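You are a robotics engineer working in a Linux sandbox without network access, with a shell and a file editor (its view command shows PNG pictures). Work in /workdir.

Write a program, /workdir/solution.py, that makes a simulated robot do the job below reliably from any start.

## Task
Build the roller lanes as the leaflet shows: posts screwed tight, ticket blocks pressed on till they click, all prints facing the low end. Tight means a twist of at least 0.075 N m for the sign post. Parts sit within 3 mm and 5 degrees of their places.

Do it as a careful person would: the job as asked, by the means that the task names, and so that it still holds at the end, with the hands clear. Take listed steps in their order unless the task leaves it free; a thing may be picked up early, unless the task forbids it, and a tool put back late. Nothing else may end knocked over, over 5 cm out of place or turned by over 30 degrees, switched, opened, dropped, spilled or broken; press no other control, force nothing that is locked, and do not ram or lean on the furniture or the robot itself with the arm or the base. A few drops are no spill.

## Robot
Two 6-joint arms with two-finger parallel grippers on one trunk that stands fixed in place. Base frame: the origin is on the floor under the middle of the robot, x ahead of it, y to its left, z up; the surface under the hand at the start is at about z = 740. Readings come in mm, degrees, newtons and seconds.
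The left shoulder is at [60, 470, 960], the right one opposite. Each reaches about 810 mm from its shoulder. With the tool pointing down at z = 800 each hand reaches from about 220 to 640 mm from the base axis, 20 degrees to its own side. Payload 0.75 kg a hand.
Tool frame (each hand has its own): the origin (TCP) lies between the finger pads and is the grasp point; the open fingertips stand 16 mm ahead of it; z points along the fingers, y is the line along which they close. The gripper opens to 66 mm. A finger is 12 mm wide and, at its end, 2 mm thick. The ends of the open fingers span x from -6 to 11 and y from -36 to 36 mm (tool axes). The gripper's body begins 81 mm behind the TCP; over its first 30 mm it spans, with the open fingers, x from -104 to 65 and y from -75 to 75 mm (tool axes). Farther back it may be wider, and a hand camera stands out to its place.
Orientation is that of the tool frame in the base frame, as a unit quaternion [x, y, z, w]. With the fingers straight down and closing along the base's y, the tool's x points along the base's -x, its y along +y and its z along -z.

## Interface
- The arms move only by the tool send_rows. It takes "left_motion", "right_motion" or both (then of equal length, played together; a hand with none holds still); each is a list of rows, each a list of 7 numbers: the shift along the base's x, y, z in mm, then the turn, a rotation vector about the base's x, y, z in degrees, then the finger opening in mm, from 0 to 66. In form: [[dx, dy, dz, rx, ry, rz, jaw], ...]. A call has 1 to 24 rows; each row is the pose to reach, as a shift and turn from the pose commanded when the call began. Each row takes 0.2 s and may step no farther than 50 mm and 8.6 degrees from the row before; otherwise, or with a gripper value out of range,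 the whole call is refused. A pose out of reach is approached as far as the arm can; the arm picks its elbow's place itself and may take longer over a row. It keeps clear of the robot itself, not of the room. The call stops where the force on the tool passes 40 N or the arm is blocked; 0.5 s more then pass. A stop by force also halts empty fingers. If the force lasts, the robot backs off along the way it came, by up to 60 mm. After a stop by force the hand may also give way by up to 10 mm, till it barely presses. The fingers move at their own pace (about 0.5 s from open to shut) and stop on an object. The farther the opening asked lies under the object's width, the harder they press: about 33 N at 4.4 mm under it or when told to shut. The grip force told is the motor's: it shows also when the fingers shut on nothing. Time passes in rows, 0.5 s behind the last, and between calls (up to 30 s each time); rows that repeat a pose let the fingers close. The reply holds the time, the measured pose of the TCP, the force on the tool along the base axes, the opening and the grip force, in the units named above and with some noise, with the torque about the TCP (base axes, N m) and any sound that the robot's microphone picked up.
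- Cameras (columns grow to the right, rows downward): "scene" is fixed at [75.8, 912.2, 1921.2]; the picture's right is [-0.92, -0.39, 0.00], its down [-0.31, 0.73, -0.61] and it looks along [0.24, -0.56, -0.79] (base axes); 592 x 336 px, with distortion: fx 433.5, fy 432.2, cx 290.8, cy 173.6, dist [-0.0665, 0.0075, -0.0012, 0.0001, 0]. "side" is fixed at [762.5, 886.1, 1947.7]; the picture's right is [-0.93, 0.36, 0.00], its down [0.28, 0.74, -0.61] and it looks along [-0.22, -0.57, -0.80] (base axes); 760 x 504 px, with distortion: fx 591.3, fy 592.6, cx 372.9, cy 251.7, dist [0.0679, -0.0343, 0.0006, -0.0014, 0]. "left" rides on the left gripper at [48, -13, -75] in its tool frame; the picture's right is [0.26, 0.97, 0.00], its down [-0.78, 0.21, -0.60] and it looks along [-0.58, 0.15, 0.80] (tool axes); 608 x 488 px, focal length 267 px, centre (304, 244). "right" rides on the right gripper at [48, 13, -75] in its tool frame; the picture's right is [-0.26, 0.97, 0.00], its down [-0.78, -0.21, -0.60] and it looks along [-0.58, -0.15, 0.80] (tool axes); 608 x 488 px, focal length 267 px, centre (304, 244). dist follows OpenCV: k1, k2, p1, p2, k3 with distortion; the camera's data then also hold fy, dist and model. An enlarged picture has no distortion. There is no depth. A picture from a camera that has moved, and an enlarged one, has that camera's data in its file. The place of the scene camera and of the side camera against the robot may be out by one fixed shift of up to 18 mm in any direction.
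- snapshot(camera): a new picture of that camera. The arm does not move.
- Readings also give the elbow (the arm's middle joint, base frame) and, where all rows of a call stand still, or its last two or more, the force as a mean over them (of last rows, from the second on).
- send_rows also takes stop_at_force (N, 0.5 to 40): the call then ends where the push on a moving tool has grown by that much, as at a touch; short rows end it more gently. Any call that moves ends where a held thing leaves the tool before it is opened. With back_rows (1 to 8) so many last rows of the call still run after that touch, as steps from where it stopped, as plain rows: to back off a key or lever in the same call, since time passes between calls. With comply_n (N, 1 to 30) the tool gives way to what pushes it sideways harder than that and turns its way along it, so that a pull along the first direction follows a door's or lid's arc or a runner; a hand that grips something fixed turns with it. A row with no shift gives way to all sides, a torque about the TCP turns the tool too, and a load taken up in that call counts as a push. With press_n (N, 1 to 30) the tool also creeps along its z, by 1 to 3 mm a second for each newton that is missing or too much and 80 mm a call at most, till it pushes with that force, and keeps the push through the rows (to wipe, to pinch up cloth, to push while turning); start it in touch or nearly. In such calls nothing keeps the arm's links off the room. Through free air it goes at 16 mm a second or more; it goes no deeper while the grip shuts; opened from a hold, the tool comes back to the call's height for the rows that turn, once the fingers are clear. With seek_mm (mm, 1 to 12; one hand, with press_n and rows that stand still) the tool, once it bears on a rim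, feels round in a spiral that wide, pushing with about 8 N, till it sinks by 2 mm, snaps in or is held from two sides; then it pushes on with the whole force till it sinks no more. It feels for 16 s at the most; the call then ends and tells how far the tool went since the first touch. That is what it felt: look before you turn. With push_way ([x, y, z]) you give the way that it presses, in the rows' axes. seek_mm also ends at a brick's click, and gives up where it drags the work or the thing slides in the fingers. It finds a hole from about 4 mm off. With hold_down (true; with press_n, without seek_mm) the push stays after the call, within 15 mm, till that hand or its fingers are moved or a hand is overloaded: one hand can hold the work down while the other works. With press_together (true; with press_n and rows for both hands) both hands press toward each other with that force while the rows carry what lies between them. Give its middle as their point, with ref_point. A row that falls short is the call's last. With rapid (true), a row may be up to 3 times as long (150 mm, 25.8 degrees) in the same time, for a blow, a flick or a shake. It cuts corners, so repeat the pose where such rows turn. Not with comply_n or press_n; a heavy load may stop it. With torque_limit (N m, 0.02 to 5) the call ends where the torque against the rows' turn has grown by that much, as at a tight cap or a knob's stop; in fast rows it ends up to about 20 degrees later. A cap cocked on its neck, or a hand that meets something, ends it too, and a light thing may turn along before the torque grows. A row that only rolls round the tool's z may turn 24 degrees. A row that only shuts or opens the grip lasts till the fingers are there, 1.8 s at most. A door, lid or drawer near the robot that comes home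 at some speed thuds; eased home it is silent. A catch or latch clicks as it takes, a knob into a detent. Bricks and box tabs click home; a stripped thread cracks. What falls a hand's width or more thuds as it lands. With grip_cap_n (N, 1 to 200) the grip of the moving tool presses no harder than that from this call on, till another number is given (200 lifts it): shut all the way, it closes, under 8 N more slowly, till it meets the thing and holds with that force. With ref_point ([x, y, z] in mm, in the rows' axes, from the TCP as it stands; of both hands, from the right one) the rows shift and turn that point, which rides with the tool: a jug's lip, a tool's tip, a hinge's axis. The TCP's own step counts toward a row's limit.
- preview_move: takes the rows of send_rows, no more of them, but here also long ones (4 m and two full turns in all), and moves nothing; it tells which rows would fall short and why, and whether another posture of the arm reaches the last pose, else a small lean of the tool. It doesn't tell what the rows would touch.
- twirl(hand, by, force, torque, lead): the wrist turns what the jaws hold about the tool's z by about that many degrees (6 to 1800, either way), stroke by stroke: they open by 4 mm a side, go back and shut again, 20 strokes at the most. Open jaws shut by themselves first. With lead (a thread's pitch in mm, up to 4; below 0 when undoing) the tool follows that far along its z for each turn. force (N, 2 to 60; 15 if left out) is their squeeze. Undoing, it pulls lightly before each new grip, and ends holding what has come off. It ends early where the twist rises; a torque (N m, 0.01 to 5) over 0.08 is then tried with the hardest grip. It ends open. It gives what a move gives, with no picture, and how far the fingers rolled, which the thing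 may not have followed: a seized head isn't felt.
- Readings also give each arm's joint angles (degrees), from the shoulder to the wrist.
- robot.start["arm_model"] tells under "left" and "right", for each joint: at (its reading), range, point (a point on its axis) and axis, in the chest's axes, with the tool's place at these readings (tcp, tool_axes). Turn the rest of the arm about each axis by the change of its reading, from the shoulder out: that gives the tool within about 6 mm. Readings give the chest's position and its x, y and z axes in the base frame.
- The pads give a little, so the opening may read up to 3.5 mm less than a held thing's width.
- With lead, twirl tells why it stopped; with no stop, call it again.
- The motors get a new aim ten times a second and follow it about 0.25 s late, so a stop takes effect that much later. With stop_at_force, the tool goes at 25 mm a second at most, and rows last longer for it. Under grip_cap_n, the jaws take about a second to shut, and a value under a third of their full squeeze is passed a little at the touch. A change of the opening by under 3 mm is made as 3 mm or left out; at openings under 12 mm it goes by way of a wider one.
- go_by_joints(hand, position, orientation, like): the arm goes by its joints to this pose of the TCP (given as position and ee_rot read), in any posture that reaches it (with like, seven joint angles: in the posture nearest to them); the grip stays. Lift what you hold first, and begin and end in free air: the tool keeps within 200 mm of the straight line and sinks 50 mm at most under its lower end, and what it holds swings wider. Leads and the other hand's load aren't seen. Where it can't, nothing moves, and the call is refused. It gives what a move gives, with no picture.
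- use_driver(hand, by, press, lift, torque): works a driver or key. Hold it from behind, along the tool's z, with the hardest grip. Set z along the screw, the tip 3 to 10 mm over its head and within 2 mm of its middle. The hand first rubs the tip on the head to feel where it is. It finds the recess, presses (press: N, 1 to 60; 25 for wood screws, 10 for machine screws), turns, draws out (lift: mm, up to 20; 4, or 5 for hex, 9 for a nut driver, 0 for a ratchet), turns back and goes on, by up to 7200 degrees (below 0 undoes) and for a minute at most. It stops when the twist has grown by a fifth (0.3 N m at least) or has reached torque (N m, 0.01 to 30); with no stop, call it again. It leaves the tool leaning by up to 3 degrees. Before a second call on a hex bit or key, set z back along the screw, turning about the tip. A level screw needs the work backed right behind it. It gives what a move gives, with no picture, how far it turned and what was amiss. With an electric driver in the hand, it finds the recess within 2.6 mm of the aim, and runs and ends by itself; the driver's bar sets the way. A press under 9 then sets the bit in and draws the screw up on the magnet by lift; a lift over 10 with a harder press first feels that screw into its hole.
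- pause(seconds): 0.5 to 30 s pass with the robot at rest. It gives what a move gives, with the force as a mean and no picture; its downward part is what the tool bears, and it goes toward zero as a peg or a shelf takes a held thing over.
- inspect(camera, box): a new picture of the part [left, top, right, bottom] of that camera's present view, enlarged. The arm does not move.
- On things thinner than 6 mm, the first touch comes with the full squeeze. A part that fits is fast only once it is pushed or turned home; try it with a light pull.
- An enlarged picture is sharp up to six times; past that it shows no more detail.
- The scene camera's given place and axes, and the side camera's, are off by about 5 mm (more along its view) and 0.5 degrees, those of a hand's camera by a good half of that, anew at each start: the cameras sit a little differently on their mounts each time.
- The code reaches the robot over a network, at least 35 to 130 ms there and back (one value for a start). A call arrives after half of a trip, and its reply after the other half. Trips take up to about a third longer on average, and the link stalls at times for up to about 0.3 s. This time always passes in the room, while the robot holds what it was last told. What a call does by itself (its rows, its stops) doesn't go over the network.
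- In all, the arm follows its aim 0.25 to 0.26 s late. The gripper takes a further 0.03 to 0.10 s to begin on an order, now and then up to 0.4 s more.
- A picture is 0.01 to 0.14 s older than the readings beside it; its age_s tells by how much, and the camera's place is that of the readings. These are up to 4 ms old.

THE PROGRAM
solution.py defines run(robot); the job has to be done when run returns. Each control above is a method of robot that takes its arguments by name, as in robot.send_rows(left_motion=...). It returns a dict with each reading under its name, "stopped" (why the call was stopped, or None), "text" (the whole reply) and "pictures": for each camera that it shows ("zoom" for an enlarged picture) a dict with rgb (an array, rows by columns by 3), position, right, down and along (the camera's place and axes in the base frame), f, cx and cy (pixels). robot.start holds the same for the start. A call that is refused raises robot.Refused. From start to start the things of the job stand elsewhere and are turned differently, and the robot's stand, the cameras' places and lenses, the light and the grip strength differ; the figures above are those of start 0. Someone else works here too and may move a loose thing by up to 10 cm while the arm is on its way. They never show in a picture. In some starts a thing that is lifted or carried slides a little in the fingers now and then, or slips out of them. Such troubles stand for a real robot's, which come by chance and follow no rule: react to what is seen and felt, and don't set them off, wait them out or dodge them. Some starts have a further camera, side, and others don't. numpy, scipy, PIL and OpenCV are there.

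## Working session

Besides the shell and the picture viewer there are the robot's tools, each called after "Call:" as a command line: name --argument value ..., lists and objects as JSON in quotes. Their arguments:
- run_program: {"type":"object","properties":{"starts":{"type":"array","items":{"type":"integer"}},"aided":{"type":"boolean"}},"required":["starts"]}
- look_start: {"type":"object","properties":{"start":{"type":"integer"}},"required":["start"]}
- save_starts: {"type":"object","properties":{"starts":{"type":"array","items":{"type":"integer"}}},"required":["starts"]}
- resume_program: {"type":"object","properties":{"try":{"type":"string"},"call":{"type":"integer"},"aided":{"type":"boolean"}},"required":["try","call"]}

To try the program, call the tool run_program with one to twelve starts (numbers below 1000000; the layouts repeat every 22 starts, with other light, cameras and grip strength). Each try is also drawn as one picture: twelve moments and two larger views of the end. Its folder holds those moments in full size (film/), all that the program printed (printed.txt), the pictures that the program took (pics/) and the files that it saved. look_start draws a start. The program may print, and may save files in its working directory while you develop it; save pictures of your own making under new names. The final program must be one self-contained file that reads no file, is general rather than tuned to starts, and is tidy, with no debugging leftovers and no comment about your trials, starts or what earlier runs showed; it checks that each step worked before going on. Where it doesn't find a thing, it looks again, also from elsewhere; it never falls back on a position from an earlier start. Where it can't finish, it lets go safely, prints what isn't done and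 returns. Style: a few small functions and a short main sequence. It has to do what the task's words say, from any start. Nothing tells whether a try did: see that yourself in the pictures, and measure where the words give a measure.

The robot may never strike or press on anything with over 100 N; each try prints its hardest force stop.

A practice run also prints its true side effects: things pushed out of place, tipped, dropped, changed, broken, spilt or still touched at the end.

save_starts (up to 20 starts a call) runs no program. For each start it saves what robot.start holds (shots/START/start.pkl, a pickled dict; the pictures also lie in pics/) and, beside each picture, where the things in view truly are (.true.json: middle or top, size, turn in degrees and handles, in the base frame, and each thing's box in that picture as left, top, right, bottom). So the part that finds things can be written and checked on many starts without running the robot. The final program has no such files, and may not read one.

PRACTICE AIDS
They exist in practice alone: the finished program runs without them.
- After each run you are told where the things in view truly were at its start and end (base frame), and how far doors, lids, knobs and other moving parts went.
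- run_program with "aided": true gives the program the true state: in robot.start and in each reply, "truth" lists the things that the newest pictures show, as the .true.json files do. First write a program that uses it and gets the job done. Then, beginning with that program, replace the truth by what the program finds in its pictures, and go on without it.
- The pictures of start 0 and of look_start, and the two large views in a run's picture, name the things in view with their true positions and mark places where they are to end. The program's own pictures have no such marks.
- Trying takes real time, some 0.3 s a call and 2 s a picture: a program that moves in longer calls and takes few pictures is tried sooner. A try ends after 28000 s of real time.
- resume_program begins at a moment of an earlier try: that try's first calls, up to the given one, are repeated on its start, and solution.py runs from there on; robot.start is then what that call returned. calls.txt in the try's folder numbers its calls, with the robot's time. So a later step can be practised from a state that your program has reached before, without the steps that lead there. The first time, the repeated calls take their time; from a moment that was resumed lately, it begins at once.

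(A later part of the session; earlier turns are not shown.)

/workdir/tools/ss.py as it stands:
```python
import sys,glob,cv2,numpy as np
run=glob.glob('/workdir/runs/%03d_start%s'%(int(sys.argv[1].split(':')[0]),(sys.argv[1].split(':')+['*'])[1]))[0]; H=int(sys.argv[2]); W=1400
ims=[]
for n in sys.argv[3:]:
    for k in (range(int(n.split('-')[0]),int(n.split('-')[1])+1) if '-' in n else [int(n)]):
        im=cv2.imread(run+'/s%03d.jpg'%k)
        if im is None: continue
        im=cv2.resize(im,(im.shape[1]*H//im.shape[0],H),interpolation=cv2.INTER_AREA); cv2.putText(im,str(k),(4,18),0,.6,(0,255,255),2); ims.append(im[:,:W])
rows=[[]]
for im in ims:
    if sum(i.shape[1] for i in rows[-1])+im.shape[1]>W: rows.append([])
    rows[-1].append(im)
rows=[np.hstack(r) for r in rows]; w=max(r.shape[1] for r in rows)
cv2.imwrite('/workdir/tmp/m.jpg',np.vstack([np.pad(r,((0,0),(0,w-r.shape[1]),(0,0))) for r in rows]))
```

Call:
run_program --starts '[0,2,3,5,7,9,11,12,15,17,18,19]' --aided true

```text
start 0: the program ran to its end; ended at 2577 s after 1404 calls; force stops 0; side effects: none; picture: runs/031_start0/film.png
truly, at the start (base frame, mm): lane deck middle [496.0, 57.0, 756.0], turned 3.0 degrees; side rail middle [378.0, -150.0, 778.0], turned -82.0 degrees; side rail middle [384.0, -200.0, 778.0], turned -82.0 degrees; side rail middle [391.0, -249.0, 778.0], turned -82.0 degrees; roller middle [449.0, 361.0, 758.0], turned 100.0 degrees; roller middle [371.0, 379.0, 757.0], turned -94.0 degrees; roller middle [292.0, 271.0, 754.0], turned -159.0 degrees; roller middle [558.0, 278.0, 751.0], turned -99.0 degrees; roller middle [315.0, 132.0, 751.0], turned 27.0 degrees; roller middle [303.0, 34.0, 751.0], turned -51.0 degrees; roller middle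 [485.0, 506.0, 751.0], turned 159.0 degrees; roller middle [498.0, 278.0, 757.0], turned -90.0 degrees; front stop middle [318.0, -345.0, 774.0], turned -82.0 degrees; front stop middle [368.0, -338.0, 774.0], turned -82.0 degrees; header sign middle [720.0, -166.0, 765.0], turned 127.0 degrees; sign post middle [439.0, -304.0, 815.0], turned -82.0 degrees
truly, at the end (base frame, mm): lane deck middle [478.0, 59.0, 756.0], turned 3.0 degrees; side rail middle [574.0, 64.0, 783.0], turned 3.0 degrees; side rail middle [478.0, 59.0, 783.0], turned 3.0 degrees; side rail middle [382.0, 53.0, 783.0], turned 3.0 degrees; roller middle [429.0, 91.0, 790.0], turned 4.0 degrees; roller middle [432.0, -4.0, 780.0], turned -176.0 degrees; roller middle [432.0, 43.0, 785.0], turned 4.0 degrees; roller middle [427.0, 139.0, 795.0], turned -176.0 degrees; roller middle [528.0, 50.0, 785.0], turned 3.0 degrees; roller middle [529.0, 1.0, 780.0], turned -177.0 degrees; roller middle [526.0, 97.0, 790.0], turned 3.0 degrees; roller middle [522.0, 145.0, 795.0], turned 3.0 degrees; front stop middle [435.0, -37.0, 797.0], turned 4.0 degrees; front stop middle [532.0, -32.0, 797.0], turned 3.0 degrees; header sign middle [480.0, 162.0, 833.0], turned -177.0 degrees; sign post middle [423.0, 182.0, 821.0], turned -117.0 degrees
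DONE 3

start 2: the program ran to its end; ended at 165 s after 108 calls; force stops 0; side effects: none; picture: runs/031_start2/film.png
truly, at the start (base frame, mm): lane deck middle [530.0, -9.0, 756.0], turned -89.0 degrees; side rail middle [502.0, -182.0, 778.0], turned -89.0 degrees; side rail middle [503.0, -232.0, 778.0], turned -89.0 degrees; side rail middle [504.0, -282.0, 778.0], turned -89.0 degrees; roller middle [392.0, 352.0, 757.0], turned -90.0 degrees; roller middle [528.0, 459.0, 751.0], turned 5.0 degrees; roller middle [496.0, 352.0, 757.0], turned -90.0 degrees; roller middle [590.0, 293.0, 755.0], turned -177.0 degrees; roller middle [330.0, 387.0, 751.0], turned 74.0 degrees; roller middle [441.0, 178.0, 757.0], turned -97.0 degrees; roller middle [533.0, 188.0, 758.0], turned -55.0 degrees; roller middle [672.0, 181.0, 751.0], turned 62.0 degrees; front stop middle [421.0, -369.0, 774.0], turned -89.0 degrees; front stop middle [471.0, -367.0, 774.0], turned -89.0 degrees; header sign middle [405.0, -501.0, 765.0], turned -23.0 degrees; sign post middle [545.0, -341.0, 815.0], turned -89.0 degrees
truly, at the end (base frame, mm): lane deck middle [530.0, -9.0, 756.0], turned -89.0 degrees; side rail middle [502.0, -182.0, 778.0], turned -89.0 degrees; side rail middle [503.0, -232.0, 778.0], turned -89.0 degrees; side rail middle [504.0, -282.0, 778.0], turned -89.0 degrees; roller middle [392.0, 352.0, 757.0], turned -90.0 degrees; roller middle [528.0, 459.0, 751.0], turned 5.0 degrees; roller middle [496.0, 352.0, 757.0], turned -90.0 degrees; roller middle [590.0, 293.0, 755.0], turned -177.0 degrees; roller middle [330.0, 387.0, 751.0], turned 74.0 degrees; roller middle [441.0, 178.0, 757.0], turned -97.0 degrees; roller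 middle [533.0, 188.0, 758.0], turned -55.0 degrees; roller middle [672.0, 181.0, 751.0], turned 62.0 degrees; front stop middle [421.0, -369.0, 774.0], turned -89.0 degrees; front stop middle [471.0, -367.0, 774.0], turned -89.0 degrees; header sign middle [405.0, -501.0, 765.0], turned -23.0 degrees; sign post middle [545.0, -341.0, 815.0], turned -89.0 degrees
GAVE UP

start 3: the program ran to its end; ended at 170 s after 110 calls; force stops 1, the hardest at 40 N; side effects: none; picture: runs/031_start3/film.png
truly, at the start (base frame, mm): lane deck middle [527.0, 7.0, 756.0], turned -95.0 degrees; side rail middle [429.0, -197.0, 778.0], turned -88.0 degrees; side rail middle [431.0, -247.0, 778.0], turned -88.0 degrees; side rail middle [432.0, -297.0, 778.0], turned -88.0 degrees; roller middle [344.0, 241.0, 754.0], turned -153.0 degrees; roller middle [444.0, 352.0, 757.0], turned -90.0 degrees; roller middle [404.0, 443.0, 754.0], turned -89.0 degrees; roller middle [575.0, 187.0, 756.0], turned 175.0 degrees; roller middle [458.0, 273.0, 757.0], turned 8.0 degrees; roller middle [668.0, 289.0, 751.0], turned -135.0 degrees; roller middle [306.0, 348.0, 751.0], turned -54.0 degrees; roller middle [527.0, 479.0, 751.0], turned -29.0 degrees; front stop middle [350.0, -385.0, 774.0], turned -88.0 degrees; front stop middle [400.0, -383.0, 774.0], turned -88.0 degrees; header sign middle [662.0, -200.0, 765.0], turned -6.0 degrees; sign post middle [474.0, -356.0, 815.0], turned -88.0 degrees
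truly, at the end (base frame, mm): lane deck middle [527.0, 7.0, 756.0], turned -95.0 degrees; side rail middle [429.0, -197.0, 778.0], turned -88.0 degrees; side rail middle [431.0, -247.0, 778.0], turned -88.0 degrees; side rail middle [432.0, -297.0, 778.0], turned -88.0 degrees; roller middle [344.0, 241.0, 754.0], turned -153.0 degrees; roller middle [444.0, 352.0, 757.0], turned -90.0 degrees; roller middle [404.0, 443.0, 754.0], turned -89.0 degrees; roller middle [575.0, 187.0, 756.0], turned 175.0 degrees; roller middle [458.0, 273.0, 757.0], turned 8.0 degrees; roller middle [668.0, 289.0, 751.0], turned -135.0 degrees; roller middle [306.0, 348.0, 751.0], turned -54.0 degrees; roller middle [527.0, 479.0, 751.0], turned -29.0 degrees; front stop middle [350.0, -385.0, 774.0], turned -88.0 degrees; front stop middle [400.0, -383.0, 774.0], turned -88.0 degrees; header sign middle [662.0, -200.0, 765.0], turned -6.0 degrees; sign post middle [474.0, -356.0, 815.0], turned -88.0 degrees
GAVE UP

start 5: the program ran to its end; ended at 206 s after 134 calls; force stops 1, the hardest at 40 N; side effects: none; picture: runs/031_start5/film.png
truly, at the start (base frame, mm): lane deck middle [503.0, 1.0, 756.0], turned 89.0 degrees; side rail middle [578.0, -180.0, 778.0], turned -106.0 degrees; side rail middle [564.0, -228.0, 778.0], turned -106.0 degrees; side rail middle [550.0, -276.0, 778.0], turned -106.0 degrees; roller middle [316.0, 353.0, 751.0], turned -113.0 degrees; roller middle [372.0, 495.0, 751.0], turned 23.0 degrees; roller middle [561.0, 459.0, 751.0], turned -51.0 degrees; roller middle [539.0, 335.0, 757.0], turned -90.0 degrees; roller middle [382.0, 211.0, 757.0], turned -90.0 degrees; roller middle [318.0, -95.0, 751.0], turned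 111.0 degrees; roller middle [486.0, 211.0, 757.0], turned -90.0 degrees; roller middle [538.0, 211.0, 757.0], turned -90.0 degrees; front stop middle [444.0, -334.0, 774.0], turned -106.0 degrees; front stop middle [492.0, -348.0, 774.0], turned -106.0 degrees; header sign middle [538.0, -495.0, 765.0], turned -173.0 degrees; sign post middle [571.0, -345.0, 815.0], turned -106.0 degrees
truly, at the end (base frame, mm): lane deck middle [503.0, 1.0, 756.0], turned 89.0 degrees; side rail middle [578.0, -180.0, 778.0], turned -106.0 degrees; side rail middle [564.0, -228.0, 778.0], turned -106.0 degrees; side rail middle [550.0, -276.0, 778.0], turned -106.0 degrees; roller middle [316.0, 353.0, 751.0], turned -113.0 degrees; roller middle [372.0, 495.0, 751.0], turned 23.0 degrees; roller middle [561.0, 459.0, 751.0], turned -51.0 degrees; roller middle [539.0, 335.0, 757.0], turned -90.0 degrees; roller middle [382.0, 211.0, 757.0], turned -90.0 degrees; roller middle [447.0, -606.0, 751.0], turned -25.0 degrees; roller middle [486.0, 211.0, 757.0], turned -90.0 degrees; roller middle [538.0, 211.0, 757.0], turned -90.0 degrees; front stop middle [444.0, -334.0, 774.0], turned -106.0 degrees; front stop middle [492.0, -348.0, 774.0], turned -106.0 degrees; header sign middle [538.0, -495.0, 765.0], turned -173.0 degrees; sign post middle [571.0, -345.0, 815.0], turned -106.0 degrees
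GAVE UP

start 7: the program ran to its end; ended at 1755 s after 948 calls; force stops 0; side effects: none; picture: runs/031_start7/film.png
truly, at the start (base frame, mm): lane deck middle [421.0, -57.0, 756.0], turned -89.0 degrees; side rail middle [380.0, -264.0, 778.0], turned -97.0 degrees; side rail middle [374.0, -314.0, 778.0], turned -97.0 degrees; side rail middle [368.0, -364.0, 778.0], turned -97.0 degrees; roller middle [482.0, 399.0, 754.0], turned -118.0 degrees; roller middle [555.0, 123.0, 754.0], turned 141.0 degrees; roller middle [299.0, 96.0, 751.0], turned 5.0 degrees; roller middle [459.0, 271.0, 757.0], turned 89.0 degrees; roller middle [354.0, 180.0, 757.0], turned -90.0 degrees; roller middle [574.0, 428.0, 751.0], turned -99.0 degrees; roller middle [280.0, 187.0, 751.0], turned -95.0 degrees; roller middle [655.0, -91.0, 751.0], turned -43.0 degrees; front stop middle [274.0, -438.0, 774.0], turned -97.0 degrees; front stop middle [323.0, -444.0, 774.0], turned -97.0 degrees; header sign middle [602.0, -309.0, 765.0], turned 126.0 degrees; sign post middle [401.0, -428.0, 815.0], turned -97.0 degrees
truly, at the end (base frame, mm): lane deck middle [423.0, -57.0, 756.0], turned -89.0 degrees; side rail middle [425.0, -153.0, 783.0], turned -89.0 degrees; side rail middle [423.0, -56.0, 783.0], turned -89.0 degrees; side rail middle [421.0, 40.0, 783.0], turned -89.0 degrees; roller middle [506.0, -8.0, 795.0], turned -89.0 degrees; roller middle [410.0, -9.0, 785.0], turned 91.0 degrees; roller middle [457.0, -9.0, 790.0], turned 91.0 degrees; roller middle [364.0, -106.0, 780.0], turned -89.0 degrees; roller middle [412.0, -106.0, 785.0], turned -89.0 degrees; roller middle [459.0, -104.0, 790.0], turned 91.0 degrees; roller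 middle [362.0, -10.0, 780.0], turned 91.0 degrees; roller middle [508.0, -102.0, 795.0], turned -89.0 degrees; front stop middle [328.0, -9.0, 797.0], turned 91.0 degrees; front stop middle [330.0, -106.0, 797.0], turned -89.0 degrees; header sign middle [547.0, -54.0, 886.0], turned -89.0 degrees; sign post middle [550.0, -102.0, 821.0], turned 137.0 degrees
DONE 0

start 9: the program ran to its end; ended at 300 s after 175 calls; force stops 1, the hardest at 40 N; side effects: none; picture: runs/031_start9/film.png
truly, at the start (base frame, mm): lane deck middle [438.0, 48.0, 756.0], turned -90.0 degrees; side rail middle [444.0, -136.0, 778.0], turned -90.0 degrees; side rail middle [445.0, -186.0, 778.0], turned -90.0 degrees; side rail middle [445.0, -236.0, 778.0], turned -90.0 degrees; roller middle [313.0, 392.0, 751.0], turned -107.0 degrees; roller middle [424.0, 541.0, 754.0], turned 100.0 degrees; roller middle [564.0, 232.0, 751.0], turned 95.0 degrees; roller middle [475.0, 335.0, 757.0], turned 84.0 degrees; roller middle [264.0, 228.0, 751.0], turned -95.0 degrees; roller middle [373.0, 273.0, 757.0], turned 65.0 degrees; roller middle [522.0, 476.0, 757.0], turned 176.0 degrees; roller middle [623.0, 258.0, 751.0], turned -112.0 degrees; front stop middle [361.0, -322.0, 774.0], turned -90.0 degrees; front stop middle [411.0, -321.0, 774.0], turned -90.0 degrees; header sign middle [692.0, -92.0, 765.0], turned 143.0 degrees; sign post middle [486.0, -296.0, 815.0], turned -90.0 degrees
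truly, at the end (base frame, mm): lane deck middle [438.0, 48.0, 756.0], turned -90.0 degrees; side rail middle [444.0, -136.0, 778.0], turned -90.0 degrees; side rail middle [445.0, -186.0, 778.0], turned -90.0 degrees; side rail middle [445.0, -236.0, 778.0], turned -90.0 degrees; roller middle [313.0, 392.0, 751.0], turned -107.0 degrees; roller middle [424.0, 541.0, 754.0], turned 100.0 degrees; roller middle [564.0, 232.0, 751.0], turned 95.0 degrees; roller middle [475.0, 335.0, 757.0], turned 84.0 degrees; roller middle [507.0, 587.0, 751.0], turned 41.0 degrees; roller middle [373.0, 273.0, 757.0], turned 65.0 degrees; roller middle [522.0, 476.0, 757.0], turned 176.0 degrees; roller middle [623.0, 258.0, 751.0], turned -112.0 degrees; front stop middle [361.0, -322.0, 774.0], turned -90.0 degrees; front stop middle [411.0, -321.0, 774.0], turned -90.0 degrees; header sign middle [692.0, -92.0, 765.0], turned 143.0 degrees; sign post middle [486.0, -296.0, 815.0], turned -90.0 degrees
GAVE UP

start 11: the program ran to its end; ended at 2010 s after 1041 calls; force stops 0; side effects: none; picture: runs/031_start11/film.png
truly, at the start (base frame, mm): lane deck middle [520.0, 101.0, 756.0], turned -1.0 degrees; side rail middle [522.0, -103.0, 778.0], turned -103.0 degrees; side rail middle [511.0, -152.0, 778.0], turned -103.0 degrees; side rail middle [499.0, -200.0, 778.0], turned -103.0 degrees; roller middle [339.0, 515.0, 754.0], turned 170.0 degrees; roller middle [320.0, 372.0, 751.0], turned 95.0 degrees; roller middle [482.0, 552.0, 751.0], turned -19.0 degrees; roller middle [548.0, 452.0, 757.0], turned -90.0 degrees; roller middle [360.0, 144.0, 751.0], turned 84.0 degrees; roller middle [444.0, 328.0, 757.0], turned -90.0 degrees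; roller middle [637.0, 549.0, 751.0], turned 154.0 degrees; roller middle [667.0, 279.0, 751.0], turned -94.0 degrees; front stop middle [397.0, -264.0, 774.0], turned -103.0 degrees; front stop middle [446.0, -275.0, 774.0], turned -103.0 degrees; header sign middle [326.0, -271.0, 765.0], turned -93.0 degrees; sign post middle [524.0, -268.0, 815.0], turned -103.0 degrees
truly, at the end (base frame, mm): lane deck middle [470.0, 101.0, 756.0], turned -1.0 degrees; side rail middle [566.0, 100.0, 783.0], turned -1.0 degrees; side rail middle [470.0, 102.0, 783.0], turned -1.0 degrees; side rail middle [374.0, 104.0, 783.0], turned -1.0 degrees; roller middle [518.0, 41.0, 780.0], turned -1.0 degrees; roller middle [421.0, 90.0, 785.0], turned -1.0 degrees; roller middle [423.0, 186.0, 795.0], turned 179.0 degrees; roller middle [520.0, 185.0, 795.0], turned -1.0 degrees; roller middle [519.0, 88.0, 785.0], turned -1.0 degrees; roller middle [423.0, 138.0, 790.0], turned -1.0 degrees; roller middle [519.0, 136.0, 790.0], turned 179.0 degrees; roller middle [422.0, 43.0, 780.0], turned -1.0 degrees; front stop middle [421.0, 9.0, 797.0], turned -1.0 degrees; front stop middle [518.0, 7.0, 797.0], turned -1.0 degrees; header sign middle [476.0, 206.0, 833.0], turned 179.0 degrees; sign post middle [424.0, 228.0, 821.0], turned 29.0 degrees
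DONE 0

start 12: the program ran to its end; ended at 481 s after 274 calls; force stops 0; side effects: none; picture: runs/031_start12/film.png
truly, at the start (base frame, mm): lane deck middle [579.0, 37.0, 756.0], turned -81.0 degrees; side rail middle [539.0, -160.0, 778.0], turned -93.0 degrees; side rail middle [536.0, -210.0, 778.0], turned -93.0 degrees; side rail middle [534.0, -260.0, 778.0], turned -93.0 degrees; roller middle [519.0, 287.0, 757.0], turned -99.0 degrees; roller middle [501.0, 470.0, 756.0], turned -103.0 degrees; roller middle [546.0, 402.0, 757.0], turned -90.0 degrees; roller middle [648.0, 512.0, 751.0], turned -36.0 degrees; roller middle [372.0, 363.0, 751.0], turned 134.0 degrees; roller middle [445.0, 222.0, 757.0], turned 21.0 degrees; roller middle [733.0, 235.0, 751.0], turned -93.0 degrees; roller middle [598.0, 278.0, 757.0], turned -90.0 degrees; front stop middle [444.0, -341.0, 774.0], turned -93.0 degrees; front stop middle [494.0, -343.0, 774.0], turned -93.0 degrees; header sign middle [759.0, -295.0, 765.0], turned 88.0 degrees; sign post middle [570.0, -322.0, 815.0], turned -93.0 degrees
truly, at the end (base frame, mm): lane deck middle [580.0, 42.0, 756.0], turned -78.0 degrees; side rail middle [539.0, -160.0, 778.0], turned -93.0 degrees; side rail middle [536.0, -210.0, 778.0], turned -93.0 degrees; side rail middle [534.0, -260.0, 778.0], turned -93.0 degrees; roller middle [519.0, 287.0, 757.0], turned -99.0 degrees; roller middle [501.0, 470.0, 756.0], turned -103.0 degrees; roller middle [546.0, 402.0, 757.0], turned -90.0 degrees; roller middle [648.0, 512.0, 751.0], turned -36.0 degrees; roller middle [372.0, 363.0, 751.0], turned 134.0 degrees; roller middle [489.0, 684.0, 751.0], turned 156.0 degrees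; roller middle [733.0, 235.0, 751.0], turned -93.0 degrees; roller middle [598.0, 278.0, 757.0], turned -90.0 degrees; front stop middle [444.0, -341.0, 774.0], turned -93.0 degrees; front stop middle [494.0, -343.0, 774.0], turned -93.0 degrees; header sign middle [759.0, -295.0, 765.0], turned 88.0 degrees; sign post middle [570.0, -322.0, 815.0], turned -93.0 degrees
GAVE UP

start 15: the program ran to its end; ended at 2004 s after 1121 calls; force stops 0; side effects: none; picture: runs/031_start15/film.png
truly, at the start (base frame, mm): lane deck middle [512.0, -65.0, 756.0], turned -91.0 degrees; side rail middle [411.0, -252.0, 778.0], turned -93.0 degrees; side rail middle [409.0, -301.0, 778.0], turned -93.0 degrees; side rail middle [407.0, -351.0, 778.0], turned -93.0 degrees; roller middle [661.0, 333.0, 751.0], turned -179.0 degrees; roller middle [324.0, 254.0, 751.0], turned -173.0 degrees; roller middle [335.0, 340.0, 751.0], turned 111.0 degrees; roller middle [548.0, 302.0, 757.0], turned -90.0 degrees; roller middle [432.0, 132.0, 757.0], turned -171.0 degrees; roller middle [320.0, 95.0, 751.0], turned -103.0 degrees; roller middle [417.0, 376.0, 755.0], turned -87.0 degrees; roller middle [651.0, 165.0, 751.0], turned -117.0 degrees; front stop middle [318.0, -432.0, 774.0], turned -93.0 degrees; front stop middle [368.0, -435.0, 774.0], turned -93.0 degrees; header sign middle [606.0, -402.0, 765.0], turned 115.0 degrees; sign post middle [444.0, -413.0, 815.0], turned -93.0 degrees
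truly, at the end (base frame, mm): lane deck middle [512.0, -66.0, 756.0], turned -91.0 degrees; side rail middle [514.0, 30.0, 783.0], turned -92.0 degrees; side rail middle [511.0, -66.0, 783.0], turned -91.0 degrees; side rail middle [509.0, -162.0, 783.0], turned -91.0 degrees; roller middle [594.0, -116.0, 795.0], turned 89.0 degrees; roller middle [501.0, -18.0, 785.0], turned -92.0 degrees; roller middle [498.0, -114.0, 785.0], turned -91.0 degrees; roller middle [453.0, -18.0, 780.0], turned -92.0 degrees; roller middle [549.0, -20.0, 790.0], turned 89.0 degrees; roller middle [597.0, -21.0, 795.0], turned -92.0 degrees; roller middle [546.0, -115.0, 790.0], turned 89.0 degrees; roller middle [450.0, -112.0, 780.0], turned -91.0 degrees; front stop middle [417.0, -112.0, 797.0], turned 89.0 degrees; front stop middle [418.0, -14.0, 797.0], turned 88.0 degrees; header sign middle [636.0, -68.0, 886.0], turned -91.0 degrees; sign post middle [639.0, -21.0, 821.0], turned 15.0 degrees
DONE 0

start 17: the program ran to its end; ended at 2342 s after 1233 calls; force stops 0; side effects: none; picture: runs/031_start17/film.png
truly, at the start (base frame, mm): lane deck middle [448.0, 117.0, 756.0], turned -93.0 degrees; side rail middle [473.0, -128.0, 778.0], turned -101.0 degrees; side rail middle [464.0, -177.0, 778.0], turned -101.0 degrees; side rail middle [454.0, -226.0, 778.0], turned -101.0 degrees; roller middle [322.0, 405.0, 751.0], turned -58.0 degrees; roller middle [351.0, 511.0, 755.0], turned -10.0 degrees; roller middle [522.0, 566.0, 751.0], turned -10.0 degrees; roller middle [677.0, 252.0, 751.0], turned 92.0 degrees; roller middle [652.0, 474.0, 751.0], turned 70.0 degrees; roller middle [444.0, 328.0, 757.0], turned -90.0 degrees; roller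 middle [496.0, 328.0, 757.0], turned -90.0 degrees; roller middle [548.0, 328.0, 757.0], turned -90.0 degrees; front stop middle [355.0, -293.0, 774.0], turned -101.0 degrees; front stop middle [404.0, -303.0, 774.0], turned -101.0 degrees; header sign middle [757.0, -298.0, 765.0], turned -71.0 degrees; sign post middle [482.0, -292.0, 815.0], turned -101.0 degrees
truly, at the end (base frame, mm): lane deck middle [448.0, 119.0, 756.0], turned -94.0 degrees; side rail middle [442.0, 23.0, 783.0], turned -94.0 degrees; side rail middle [448.0, 120.0, 783.0], turned -94.0 degrees; side rail middle [453.0, 215.0, 783.0], turned -94.0 degrees; roller middle [481.0, 70.0, 790.0], turned 87.0 degrees; roller middle [486.0, 165.0, 790.0], turned 87.0 degrees; roller middle [391.0, 171.0, 780.0], turned -93.0 degrees; roller middle [384.0, 77.0, 780.0], turned 87.0 degrees; roller middle [439.0, 168.0, 785.0], turned -93.0 degrees; roller middle [433.0, 74.0, 785.0], turned 87.0 degrees; roller middle [534.0, 162.0, 795.0], turned -93.0 degrees; roller middle [528.0, 66.0, 795.0], turned -93.0 degrees; front stop middle [351.0, 78.0, 797.0], turned 86.0 degrees; front stop middle [356.0, 175.0, 797.0], turned -94.0 degrees; header sign middle [571.0, 111.0, 886.0], turned -94.0 degrees; sign post middle [570.0, 64.0, 821.0], turned -18.0 degrees
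DONE 1

start 18: the program did not end by itself; ended at 94 s after 73 calls; force stops 0; side effects: none; picture: runs/031_start18/film.png
truly, at the start (base frame, mm): lane deck middle [515.0, 10.0, 756.0], turned 102.0 degrees; side rail middle [474.0, -183.0, 778.0], turned -89.0 degrees; side rail middle [475.0, -233.0, 778.0], turned -89.0 degrees; side rail middle [477.0, -283.0, 778.0], turned -89.0 degrees; roller middle [392.0, 352.0, 757.0], turned -90.0 degrees; roller middle [387.0, 462.0, 751.0], turned 165.0 degrees; roller middle [526.0, 353.0, 757.0], turned 91.0 degrees; roller middle [469.0, 210.0, 757.0], turned 99.0 degrees; roller middle [318.0, 35.0, 751.0], turned -87.0 degrees; roller middle [317.0, 207.0, 751.0], turned -48.0 degrees; roller middle [311.0, 330.0, 751.0], turned -112.0 degrees; roller middle [619.0, 226.0, 751.0], turned 63.0 degrees; front stop middle [394.0, -370.0, 774.0], turned -89.0 degrees; front stop middle [444.0, -369.0, 774.0], turned -89.0 degrees; header sign middle [723.0, -318.0, 765.0], turned 33.0 degrees; sign post middle [518.0, -342.0, 815.0], turned -89.0 degrees
truly, at the end (base frame, mm): lane deck middle [515.0, 10.0, 756.0], turned 102.0 degrees; side rail middle [474.0, -183.0, 778.0], turned -89.0 degrees; side rail middle [475.0, -233.0, 778.0], turned -89.0 degrees; side rail middle [477.0, -283.0, 778.0], turned -89.0 degrees; roller middle [392.0, 352.0, 757.0], turned -90.0 degrees; roller middle [387.0, 462.0, 751.0], turned 165.0 degrees; roller middle [526.0, 353.0, 757.0], turned 91.0 degrees; roller middle [469.0, 210.0, 757.0], turned 99.0 degrees; roller middle [318.0, 35.0, 751.0], turned -87.0 degrees; roller middle [317.0, 207.0, 751.0], turned -48.0 degrees;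 roller middle [311.0, 330.0, 751.0], turned -112.0 degrees; roller middle [619.0, 226.0, 751.0], turned 63.0 degrees; front stop middle [394.0, -370.0, 774.0], turned -89.0 degrees; front stop middle [444.0, -369.0, 774.0], turned -89.0 degrees; header sign middle [723.0, -318.0, 765.0], turned 33.0 degrees; sign post middle [518.0, -342.0, 815.0], turned -89.0 degrees

start 19: the program ran to its end; ended at 326 s after 209 calls; force stops 0; side effects: lanes deck is still touched; picture: runs/031_start19/film.png
truly, at the start (base frame, mm): lane deck middle [489.0, -122.0, 756.0], turned -86.0 degrees; side rail middle [484.0, -292.0, 778.0], turned -88.0 degrees; side rail middle [486.0, -342.0, 778.0], turned -88.0 degrees; side rail middle [488.0, -392.0, 778.0], turned -88.0 degrees; roller middle [338.0, 300.0, 751.0], turned 91.0 degrees; roller middle [667.0, 213.0, 751.0], turned 176.0 degrees; roller middle [484.0, 319.0, 756.0], turned -116.0 degrees; roller middle [311.0, 268.0, 751.0], turned -98.0 degrees; roller middle [452.0, 12.0, 751.0], turned -155.0 degrees; roller middle [305.0, 113.0, 751.0], turned -57.0 degrees; roller middle [679.0, 141.0, 751.0], turned 153.0 degrees; roller middle [575.0, 314.0, 756.0], turned 36.0 degrees; front stop middle [406.0, -480.0, 774.0], turned -88.0 degrees; front stop middle [456.0, -478.0, 774.0], turned -88.0 degrees; header sign middle [569.0, -617.0, 765.0], turned 157.0 degrees; sign post middle [530.0, -450.0, 815.0], turned -88.0 degrees
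truly, at the end (base frame, mm): lane deck middle [489.0, -122.0, 756.0], turned -86.0 degrees; side rail middle [484.0, -292.0, 778.0], turned -88.0 degrees; side rail middle [486.0, -342.0, 778.0], turned -88.0 degrees; side rail middle [488.0, -392.0, 778.0], turned -88.0 degrees; roller middle [338.0, 300.0, 751.0], turned 91.0 degrees; roller middle [667.0, 213.0, 751.0], turned 176.0 degrees; roller middle [484.0, 319.0, 756.0], turned -116.0 degrees; roller middle [311.0, 268.0, 751.0], turned -98.0 degrees; roller middle [452.0, 12.0, 751.0], turned -155.0 degrees; roller middle [305.0, 113.0, 751.0], turned -57.0 degrees; roller middle [679.0, 141.0, 751.0], turned 153.0 degrees; roller middle [575.0, 314.0, 756.0], turned 36.0 degrees; front stop middle [406.0, -480.0, 774.0], turned -88.0 degrees; front stop middle [456.0, -478.0, 774.0], turned -88.0 degrees; header sign middle [569.0, -617.0, 765.0], turned 157.0 degrees; sign post middle [530.0, -450.0, 815.0], turned -88.0 degrees
GAVE UP
```

```bash
cd /workdir/runs; for s in 0 2 3 5 9 11 12 17 18 19; do echo "--- $s"; grep -E 'TROUBLE|CENSUS|Traceback|Error' 031_start$s/out.txt | cut -c1-250; done; tail -5 031_start18/out.txt | cut -c1-200; cat 031_start18/printed.txt | tail -5; tail -3 031_start18/calls.txt
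```

```text
--- 0
  CENSUS 16 [('header sign', [720.0, -166.0, 765.0], 'deck', [210.0, -241.0, 4.0], 127.0, 0, 11)]
  CENSUS 16 [('header sign', [391.0, -512.0, 765.0], 'deck', [-115.0, -568.0, 4.0], -53.0, 0, 10)]
TROUBLE the roller is not where it was [('build', 1826), ('install', 1552), ('pick', 1360), ('sight_part', 1279)]
  CENSUS 16 [('roller', [538.0, 525.0, 751.0], 'deck', [90.0, 457.0, -10.0], -160.0, 157, 59), ('header sign', [391.0, -512.0, 765.0], 'deck', [-121.0, -569.0, 4.0], -53.0, 0, 10)]
  CENSUS 16 []
TROUBLE the orange block doesn't go in [('build', 1826), ('install', 1556)]
  CENSUS 16 []
  CENSUS 16 []
TROUBLE the orange block doesn't go in [('build', 1826), ('install', 1556)]
  CENSUS 16 []
  CENSUS 16 []
--- 2
  CENSUS 16 [('side rail', [504.0, -282.0, 778.0], 'deck', [270.0, -23.0, 17.0], -89.0, 0, 9), ('header sign', [405.0, -501.0, 765.0], 'deck', [489.0, -122.0, 4.0], -23.0, 0, 10)]
TROUBLE something is in the way to the deck's peg [('build', 1819), ('make_room', 1765), ('pull_deck', 1725), ('take_peg', 1715), ('close_on', 1343)]
  CENSUS 16 [('side rail', [504.0, -282.0, 778.0], 'deck', [270.0, -24.0, 17.0], -89.0, 0, 9), ('header sign', [405.0, -501.0, 765.0], 'deck', [489.0, -123.0, 4.0], -23.0, 0, 10)]
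TROUBLE the left arm was stopped: stopped in row 4 (left hand): the arm was blocked (hand on the other arm); the commanded pose is now the measured one [('look_over', 1797), ('stand_back', 1789), ('withdraw', 1332), ('line', 386), ('follow', 377), ('
  CENSUS 16 [('side rail', [504.0, -282.0, 778.0], 'deck', [270.0, -24.0, 17.0], -89.0, 0, 9), ('header sign', [405.0, -501.0, 765.0], 'deck', [489.0, -123.0, 4.0], -23.0, 0, 10)]
TROUBLE the left arm was stopped: stopped in row 4 (left hand): the arm was blocked (hand on the other arm); the commanded pose is now the measured one [('look_over', 1797), ('stand_back', 1789), ('withdraw', 1332), ('line', 386), ('follow', 377), ('
  CENSUS 16 [('side rail', [504.0, -282.0, 778.0], 'deck', [270.0, -24.0, 17.0], -89.0, 0, 9), ('header sign', [405.0, -501.0, 765.0], 'deck', [489.0, -123.0, 4.0], -23.0, 0, 10)]
--- 3
  CENSUS 16 []
TROUBLE the right arm was stopped: stopped in row 6 (right hand): the force on the tool passed its limit at 40 N (the readings are from after the stop) (hand on the other arm); the commanded pose is now the measured one [('build', 1819), ('make_room'
  CENSUS 16 []
TROUBLE the left arm was stopped: stopped in row 4 (left hand): the arm was blocked (hand on the other arm); the commanded pose is now the measured one [('look_over', 1797), ('stand_back', 1789), ('withdraw', 1332), ('line', 386), ('follow', 377), ('
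  CENSUS 16 []
TROUBLE the left arm was stopped: stopped in row 4 (left hand): the arm was blocked (hand on the other arm); the commanded pose is now the measured one [('look_over', 1797), ('stand_back', 1789), ('withdraw', 1332), ('line', 386), ('follow', 377), ('
  CENSUS 16 []
--- 5
  CENSUS 16 [('roller', [316.0, 353.0, 751.0], 'deck', [349.0, 204.0, -10.0], -113.0, 0, 9), ('roller', [372.0, 495.0, 751.0], 'deck', [493.0, 153.0, -10.0], 23.0, 156, 10), ('roller', [561.0, 459.0, 751.0], 'deck', [464.0, -37.0, -10.0], -51.0, 0, 1
TROUBLE the right arm was stopped: stopped in row 4 (right hand): the force on the tool passed its limit at 40 N (the readings are from after the stop) (hand on the other arm); the commanded pose is now the measured one [('build', 1819), ('make_room'
  CENSUS 16 [('roller', [316.0, 353.0, 751.0], 'deck', [349.0, 204.0, -10.0], -113.0, 0, 9), ('roller', [372.0, 495.0, 751.0], 'deck', [493.0, 152.0, -10.0], 23.0, 156, 10), ('roller', [561.0, 459.0, 751.0], 'deck', [463.0, -38.0, -10.0], -51.0, 0, 1
TROUBLE the left arm was stopped: stopped in row 4 (left hand): the arm was blocked (hand on the other arm); the commanded pose is now the measured one [('look_over', 1797), ('stand_back', 1789), ('withdraw', 1332), ('line', 386), ('follow', 377), ('
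  CENSUS 16 [('roller', [316.0, 353.0, 751.0], 'deck', [349.0, 204.0, -10.0], -113.0, 0, 9), ('roller', [372.0, 495.0, 751.0], 'deck', [493.0, 152.0, -10.0], 23.0, 156, 10), ('roller', [561.0, 459.0, 751.0], 'deck', [463.0, -38.0, -10.0], -51.0, 0, 1
TROUBLE the left arm was stopped: stopped in row 4 (left hand): the arm was blocked (hand on the other arm); the commanded pose is now the measured one [('look_over', 1797), ('stand_back', 1789), ('withdraw', 1332), ('line', 386), ('follow', 377), ('
  CENSUS 16 [('roller', [316.0, 353.0, 751.0], 'deck', [349.0, 204.0, -10.0], -113.0, 0, 9), ('roller', [372.0, 495.0, 751.0], 'deck', [493.0, 152.0, -10.0], 23.0, 156, 10), ('roller', [561.0, 459.0, 751.0], 'deck', [463.0, -38.0, -10.0], -51.0, 0, 1
--- 9
  CENSUS 16 []
TROUBLE the right arm was stopped: stopped in row 1 (left hand): the held thing left the tool; the commanded pose is now the measured one [('build', 1819), ('make_room', 1765), ('pull_deck', 1725), ('take_peg', 1715), ('close_on', 1337), ('grip', 444
  CENSUS 16 []
  CENSUS 16 []
TROUBLE the right arm was stopped: stopped in row 4 (right hand): the force on the tool passed its limit at 40 N (the readings are from after the stop) (hand on the other arm); the commanded pose is now the measured one [('build', 1819), ('make_room'
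  CENSUS 16 []
TROUBLE the left arm was stopped: stopped in row 4 (left hand): the arm was blocked (hand on the other arm); the commanded pose is now the measured one [('look_over', 1797), ('stand_back', 1789), ('withdraw', 1332), ('line', 386), ('follow', 377), ('
  CENSUS 16 []
--- 11
  CENSUS 16 []
  CENSUS 16 [('roller', [449.0, 646.0, 751.0], 'deck', [-30.0, 542.0, -10.0], -141.0, 0, 9)]
--- 12
  CENSUS 16 [('roller', [546.0, 402.0, 757.0], 'deck', [-359.0, 25.0, -4.0], -90.0, 0, 10), ('roller', [648.0, 512.0, 751.0], 'deck', [-452.0, 143.0, -10.0], -36.0, 0, 10)]
TROUBLE something is in the way to the deck's peg [('build', 1819), ('make_room', 1765), ('pull_deck', 1725), ('take_peg', 1715), ('close_on', 1343)]
  CENSUS 16 [('roller', [546.0, 402.0, 757.0], 'deck', [-359.0, 24.0, -4.0], -90.0, 0, 10), ('roller', [648.0, 512.0, 751.0], 'deck', [-451.0, 142.0, -10.0], -36.0, 0, 10), ('roller', [489.0, 684.0, 751.0], 'deck', [-646.0, 12.0, -10.0], 156.0, 0, 10
  CENSUS 16 [('side rail', [536.0, -210.0, 778.0], 'deck', [245.0, -80.0, 17.0], -93.0, 0, 9), ('side rail', [534.0, -260.0, 778.0], 'deck', [294.0, -90.0, 17.0], -93.0, 0, 9), ('roller', [501.0, 470.0, 756.0], 'deck', [-433.0, -10.0, -5.0], -103.0, 
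TROUBLE the left arm was stopped: stopped in row 3 (left hand): the arm was blocked (arm near the other arm); the commanded pose is now the measured one [('build', 1819), ('make_room', 1765), ('pull_deck', 1735), ('heed', 352)]
  CENSUS 16 [('side rail', [536.0, -210.0, 778.0], 'deck', [257.0, -54.0, 17.0], -93.0, 0, 9), ('side rail', [534.0, -260.0, 778.0], 'deck', [306.0, -64.0, 17.0], -93.0, 0, 9), ('roller', [501.0, 470.0, 756.0], 'deck', [-420.0, 15.0, -5.0], -103.0, 9
  CENSUS 16 [('side rail', [539.0, -160.0, 778.0], 'deck', [196.0, -82.0, 17.0], -93.0, 0, 9), ('side rail', [536.0, -210.0, 778.0], 'deck', [244.0, -96.0, 17.0], -93.0, 0, 9), ('side rail', [534.0, -260.0, 778.0], 'deck', [293.0, -108.0, 17.0], -93.
TROUBLE the fingers missed the deck's peg [('build', 1819), ('make_room', 1765), ('pull_deck', 1725), ('take_peg', 1715), ('close_on', 1347)]
  CENSUS 16 [('side rail', [539.0, -160.0, 778.0], 'deck', [194.0, -81.0, 17.0], -93.0, 0, 9), ('side rail', [536.0, -210.0, 778.0], 'deck', [243.0, -94.0, 17.0], -93.0, 0, 9), ('side rail', [534.0, -260.0, 778.0], 'deck', [291.0, -107.0, 17.0], -93.
--- 17
  CENSUS 16 []
  CENSUS 16 []
TROUBLE the stop doesn't go in [('build', 1826), ('install', 1556)]
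  CENSUS 16 []
  CENSUS 16 []
--- 18
--- 19
  CENSUS 16 [('roller', [338.0, 300.0, 751.0], 'deck', [-436.0, -128.0, -10.0], 91.0, 180, 155), ('roller', [667.0, 213.0, 751.0], 'deck', [-328.0, 195.0, -10.0], 176.0, 0, 11), ('roller', [484.0, 319.0, 756.0], 'deck', [-446.0, 19.0, -5.0], -116.0, 
TROUBLE something is in the way to the deck's peg [('build', 1819), ('make_room', 1765), ('pull_deck', 1725), ('take_peg', 1715), ('close_on', 1343)]
  CENSUS 16 [('roller', [338.0, 300.0, 751.0], 'deck', [-434.0, -127.0, -10.0], 91.0, 180, 155), ('roller', [667.0, 213.0, 751.0], 'deck', [-328.0, 196.0, -10.0], 176.0, 0, 11), ('roller', [484.0, 319.0, 756.0], 'deck', [-445.0, 20.0, -5.0], -116.0, 
  CENSUS 16 [('roller', [667.0, 213.0, 751.0], 'deck', [-328.0, 195.0, -10.0], 176.0, 0, 10), ('roller', [484.0, 319.0, 756.0], 'deck', [-446.0, 19.0, -5.0], -116.0, 10, 10), ('roller', [679.0, 141.0, 751.0], 'deck', [-256.0, 203.0, -10.0], 153.0, 0,
TROUBLE something is in the way to the deck's peg [('build', 1819), ('make_room', 1765), ('pull_deck', 1725), ('take_peg', 1715), ('close_on', 1343)]
  CENSUS 16 [('roller', [667.0, 213.0, 751.0], 'deck', [-328.0, 196.0, -10.0], 176.0, 0, 10), ('roller', [484.0, 319.0, 756.0], 'deck', [-445.0, 20.0, -5.0], -116.0, 10, 10), ('roller', [679.0, 141.0, 751.0], 'deck', [-256.0, 204.0, -10.0], 153.0, 0,
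  CENSUS 16 [('roller', [667.0, 213.0, 751.0], 'deck', [-328.0, 195.0, -10.0], 176.0, 0, 10), ('roller', [484.0, 319.0, 756.0], 'deck', [-445.0, 19.0, -5.0], -116.0, 10, 9), ('roller', [575.0, 314.0, 756.0], 'deck', [-435.0, 110.0, -5.0], 36.0, 10, 1
TROUBLE something is in the way to the deck's peg [('build', 1819), ('make_room', 1765), ('pull_deck', 1725), ('take_peg', 1715), ('close_on', 1343)]
  CENSUS 16 [('roller', [667.0, 213.0, 751.0], 'deck', [-328.0, 197.0, -10.0], 176.0, 0, 10), ('roller', [484.0, 319.0, 756.0], 'deck', [-446.0, 21.0, -5.0], -116.0, 10, 9), ('roller', [575.0, 314.0, 756.0], 'deck', [-435.0, 111.0, -5.0], 36.0, 10, 1
  flip 4647 4162 [0.96 0.97 0.96 0.97 0.95 0.96 0.95 0.86 0.98 0.95 0.96 0.96 0.97 0.97 0.94 0.94 0.94 0.97 0.97 0.97]
71 91.3 s snapshot
72 93.5 s send_rows
73 93.6 s snapshot
```

```bash
cd /workdir/runs; ls 031_start18; cat 031_start18/printed.txt; dmesg 2>/dev/null | tail -3; free -m | head -2; for s in 11 0; do echo "--- $s"; awk '/^plan header/{n=NR} {l[NR]=$0} END{for(i=n;i<=NR;i++)print l[i]}' 031_start$s/out.txt | cut -c1-190; done
```

```text
calls.txt
film
film.png
out.txt
pics
printed.txt
solution.py
               total        used        free      shared  buff/cache   available
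Mem:            3984         285        3786          13          74        3699
--- 11
plan header [ 304.06 -267.02  764.79] 5.5 right [0 0] [   4.67  -12.     34.66   -0.   -130.     -0.  ]
  part header 0.56 148 [ 7.73 -0.91  2.84 -3.63  0.44  0.14] [2.55 0.07 1.67 0.21 1.19 0.07]
    [s118]
  at grip [-0.21 -1.19  0.48]
  shut F [-1.2  0.6  3.5] M [-0.02, 0.03, -0.02] w 3.2 32.9  
  lifted F [ 4.7  5.7 -5.7] M [0.26, -0.08, 0.09] w 3.2 33.1  
hand over inf 1.7362099267712467 [ 350.    -15.    985.   -115.14  -96.62  -30.46] [-38.72 -12.    36.9  177.27  -0.    31.26]
  part header 0.63 118 [-8.79  2.44  3.55 -0.32  1.12 -0.71] [0.91 0.3  1.82 0.24 1.28 0.22]
    [s119]
  at grip [0.3  0.23 0.51]
  shut F [-0.3  1.1  3.4] M [0.17, 0.1, -0.13] w 3.2 33.0  
  has it F [-0.3  1.1  3.4] M [0.17, 0.1, -0.13] w 3.2 33.0  
insert left 0.5
  held header 0.67 182 [-7.33 -0.14  4.28  0.95 -1.    0.47] [1.5  0.16 0.92 0.1  1.49 0.2 ]
    [s120]
  fixture deck 1 0.63 463 [-0.28 -1.66  1.42  0.64 -0.14  0.3 ] [0.13 0.23 0.33 0.12 0.12 0.07]
    [s121]
  over [ 0.23 -0.25 -0.2 ] [-0.08 -0.14 -0.11]
    stage 15.8 [0.13 0.44 0.21] [ 1.  -0.1  3. ]
    stage 9.5 [ 0.12  0.58 -1.12] [ 0.8 -0.4  3.6]
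    stage 3.2 [ 0.42  0.38 -0.51] [1.  0.1 3.3]
    stage -3.0 [ 0.98 -0.1   0.75] [ 0.6 -0.3  3.1]
  lowered [ 0.98 -0.1   3.75] F [ 0.6 -0.3  3.1] M [0.16, 0.24, 0.08] w 3.2 32.7  
  fixture deck 1 0.68 641 [ 0.58  0.35  0.69  0.15 -0.31 -0.3 ] [0.12 0.17 0.28 0.07 0.13 0.05]
    [s122]
  seat header 0.69 104 [-0.02 -2.51 -3.42 -2.81  0.76 -0.03] [0.88 0.18 1.59 0.26 1.57 0.13]
    [s123]
  AUDIT deck [ 2.76 -3.35  0.    0.    0.   -0.38] [('header sign', [4.0, 105.0, 72.0], 180.0, 4)]
== call 1039 clock 2002.8 real 2256 header
DONE troubles 0
--- 0
plan header [ 383.05 -523.29  763.08] 5.6 right [0 0] [  34.83  -12.     38.71 -173.87    0.     46.59]
  part header 0.63 118 [-6.56 -0.91 -1.53 -0.64  0.52 -0.69] [1.39 0.18 1.26 0.2  0.47 0.11]
    [s172]
  at grip [-0.38  0.28  0.34]
  shut F [-4.7  1.3  4. ] M [-0.13, 0.02, -0.11] w 3.0 33.0  
  lifted F [ 4.2 -0.1 -7.2] M [0.16, 0.03, 0.08] w 3.0 32.7  
hand over inf 2.1925773828455437 [ 270.    -15.    985.   -106.82  127.31   51.6 ] [-39.17 -12.    36.21 173.87  -0.    46.59]
  part header 0.43 83 [-4.6  -0.69 -0.05 -3.1   0.44 -0.34] [0.62 0.52 1.17 0.27 1.13 0.53]
    [s173]
  at grip [ 0.78 -0.56 -0.08]
  shut F [ 0.8 -0.5  3.6] M [0.1, -0.18, -0.07] w 3.3 32.7  
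  has it F [ 0.8 -0.5  3.6] M [0.1, -0.18, -0.07] w 3.3 32.7  
insert left 0.8
  held header 0.73 194 [ 4.27 -0.54 -9.73  0.26  3.15  0.24] [2.61 0.09 1.6  0.09 1.08 0.16]
    [s174]
  fixture deck 1 0.71 408 [-0.72 -0.54  0.45  0.14 -0.54  0.09] [0.15 0.29 0.39 0.16 0.14 0.1 ]
    [s175]
  over [0.14 0.63 0.51] [-0.03  0.04 -0.01]
    stage 15.8 [0.36 0.74 0.4 ] [ 1.7 -0.1  2.9]
    stage 9.5 [0.72 0.66 0.62] [ 1.1 -0.9  2.7]
    stage 3.2 [ 0.07  1.31 -0.02] [-0.1 -0.1  2.1]
    stage -3.0 [ 0.59  1.12 -0.74] [ 1.6 -1.5  3.2]
  lowered [0.59 1.12 2.26] F [ 1.6 -1.5  3.2] M [0.14, 0.16, 0.12] w 3.0 32.7  
  fixture deck 1 0.69 586 [-0.18  1.12  0.36  0.07 -0.44 -0.12] [0.12 0.16 0.25 0.07 0.11 0.05]
    [s176]
  seat header 0.59 70 [-0.   -2.42 -4.5  -2.39 -0.13 -0.17] [0.96 0.33 2.49 0.46 1.64 0.17]
    [s177]
  AUDIT deck [ 0.11 -4.36  0.    0.    0.   -0.68] [('header sign', [7.0, 103.0, 72.0], 180.0, 7)]
== call 1402 clock 2570.3 real 3026 header
DONE troubles 3
```

```bash
cd /workdir/tools; python3 ss.py 31:11 380 118-123
```

```text
(no output)
```

View /workdir/tmp/m.jpg

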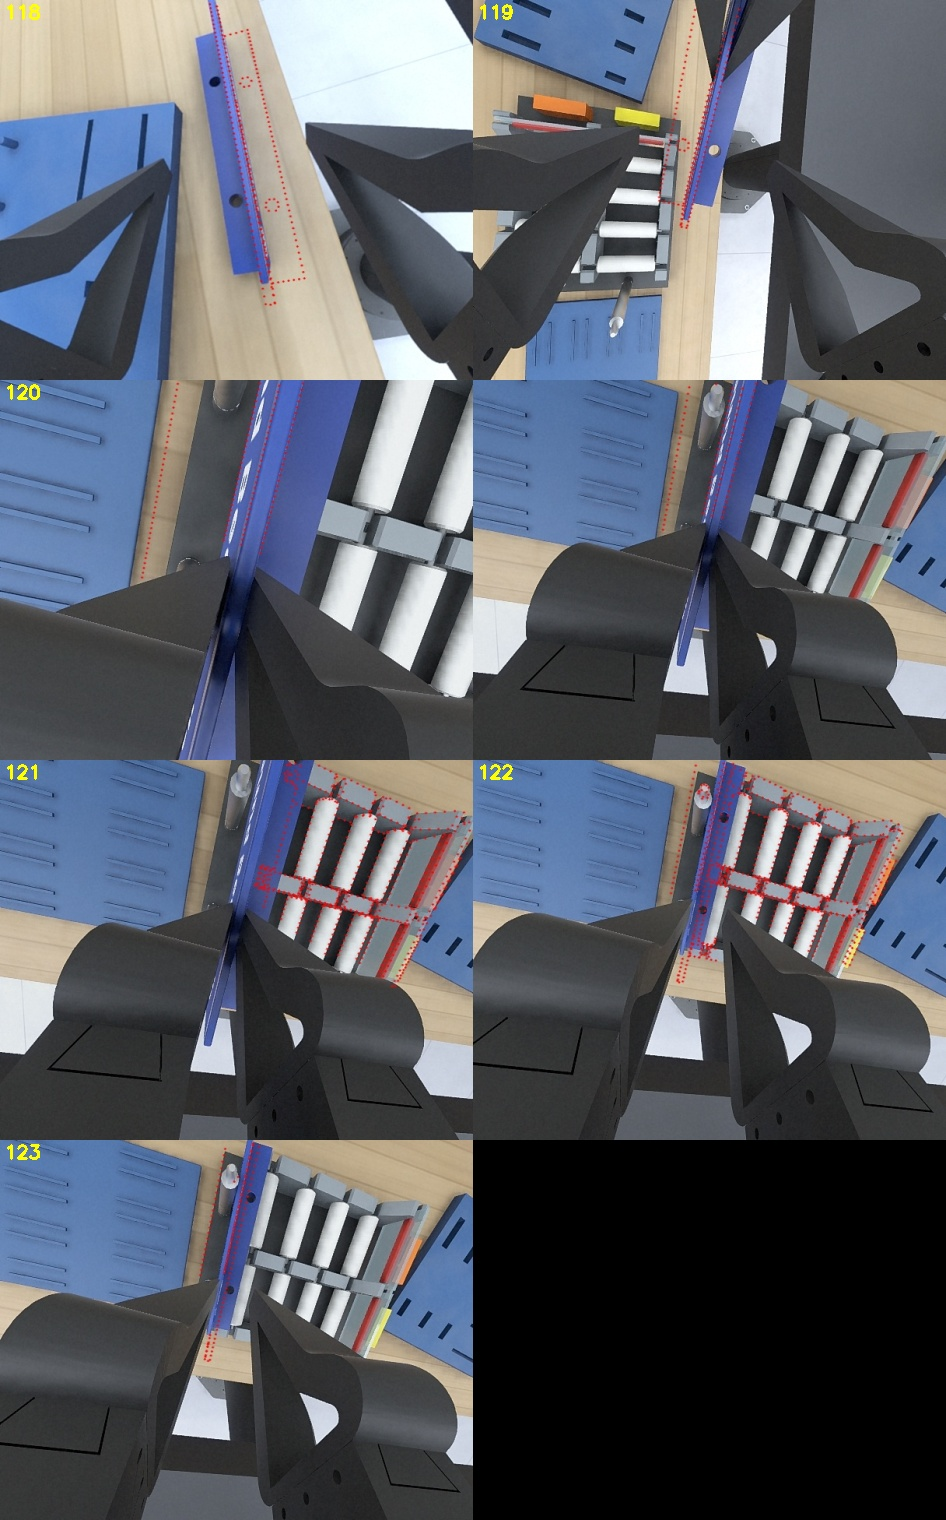

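```bash
cd /workdir/runs; for s in 0 11 7 15 17; do echo "--- $s"; grep -nE -B2 'marks' 031_start$s/out.txt | cut -c1-150 | grep -v '^--' | paste - - - | sed 's/\[[^]]*\] \[[^]]*\]//' | cut -c1-200; grep -E 'locate header' 031_start$s/out.txt | paste -s; done
```

```text
--- 0
468-  part yellow block 0.83 203 	469-    [s099]	470:  marks [ 2.  0. -2.  0.]
509-  part orange block 0.77 234 	510-    [s107]	511:  marks [ 2.  0. -2.  0.]
771-  part header 0.60 223 	772-    [s171]	773:  marks [0.9 1. ]
  locate header [1.05]	  locate header [1.05]	  locate header [1.04]	  locate header [1.06]
--- 11
391-  part yellow block 0.68 204 	392-    [s078]	393:  marks [ 2.  0. -2.  0.]
432-  part orange block 0.81 225 	433-    [s086]	434:  marks [ 2.  0. -2.  0.]
577-  part header 0.67 238 	578-    [s117]	579:  marks [-0.77  1.  ]
  locate header [1.07]
--- 7
409-  part yellow block 0.87 210 	410-    [s086]	411:  marks [ 2.  0. -2.  0.]
452-  part orange block 0.78 207 	453-    [s095]	454:  marks [ 2.  0. -2.  0.]
547-  part header 0.72 276 	548-    [s113]	549:  marks [0.96 0.6 ]
  locate header [0.96]
--- 15
448-  part yellow block 0.90 254 	449-    [s089]	450:  marks [ 2.  0. -2.  0.]
492-  part orange block 0.74 220 	493-    [s098]	494:  marks [ 2.  0. -2.  0.]
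599-  part header 0.71 259 	600-    [s120]	601:  marks [0.48 0.33]
602-  part header 0.74 241 	603-    [s121]	604:  marks [0.84 0.01]
  locate header [1.12]
--- 17
416-  part yellow block 0.80 239 	417-    [s081]	418:  marks [ 2.  0. -2.  0.]
454-  part orange block 0.95 262 	455-    [s089]	456:  marks [ 2.  0. -2.  0.]
649-  part header 0.99 242 	650-    [s131]	651:  marks [ 1. -1.]
  locate header [0.95]	  locate header [0.9]
```

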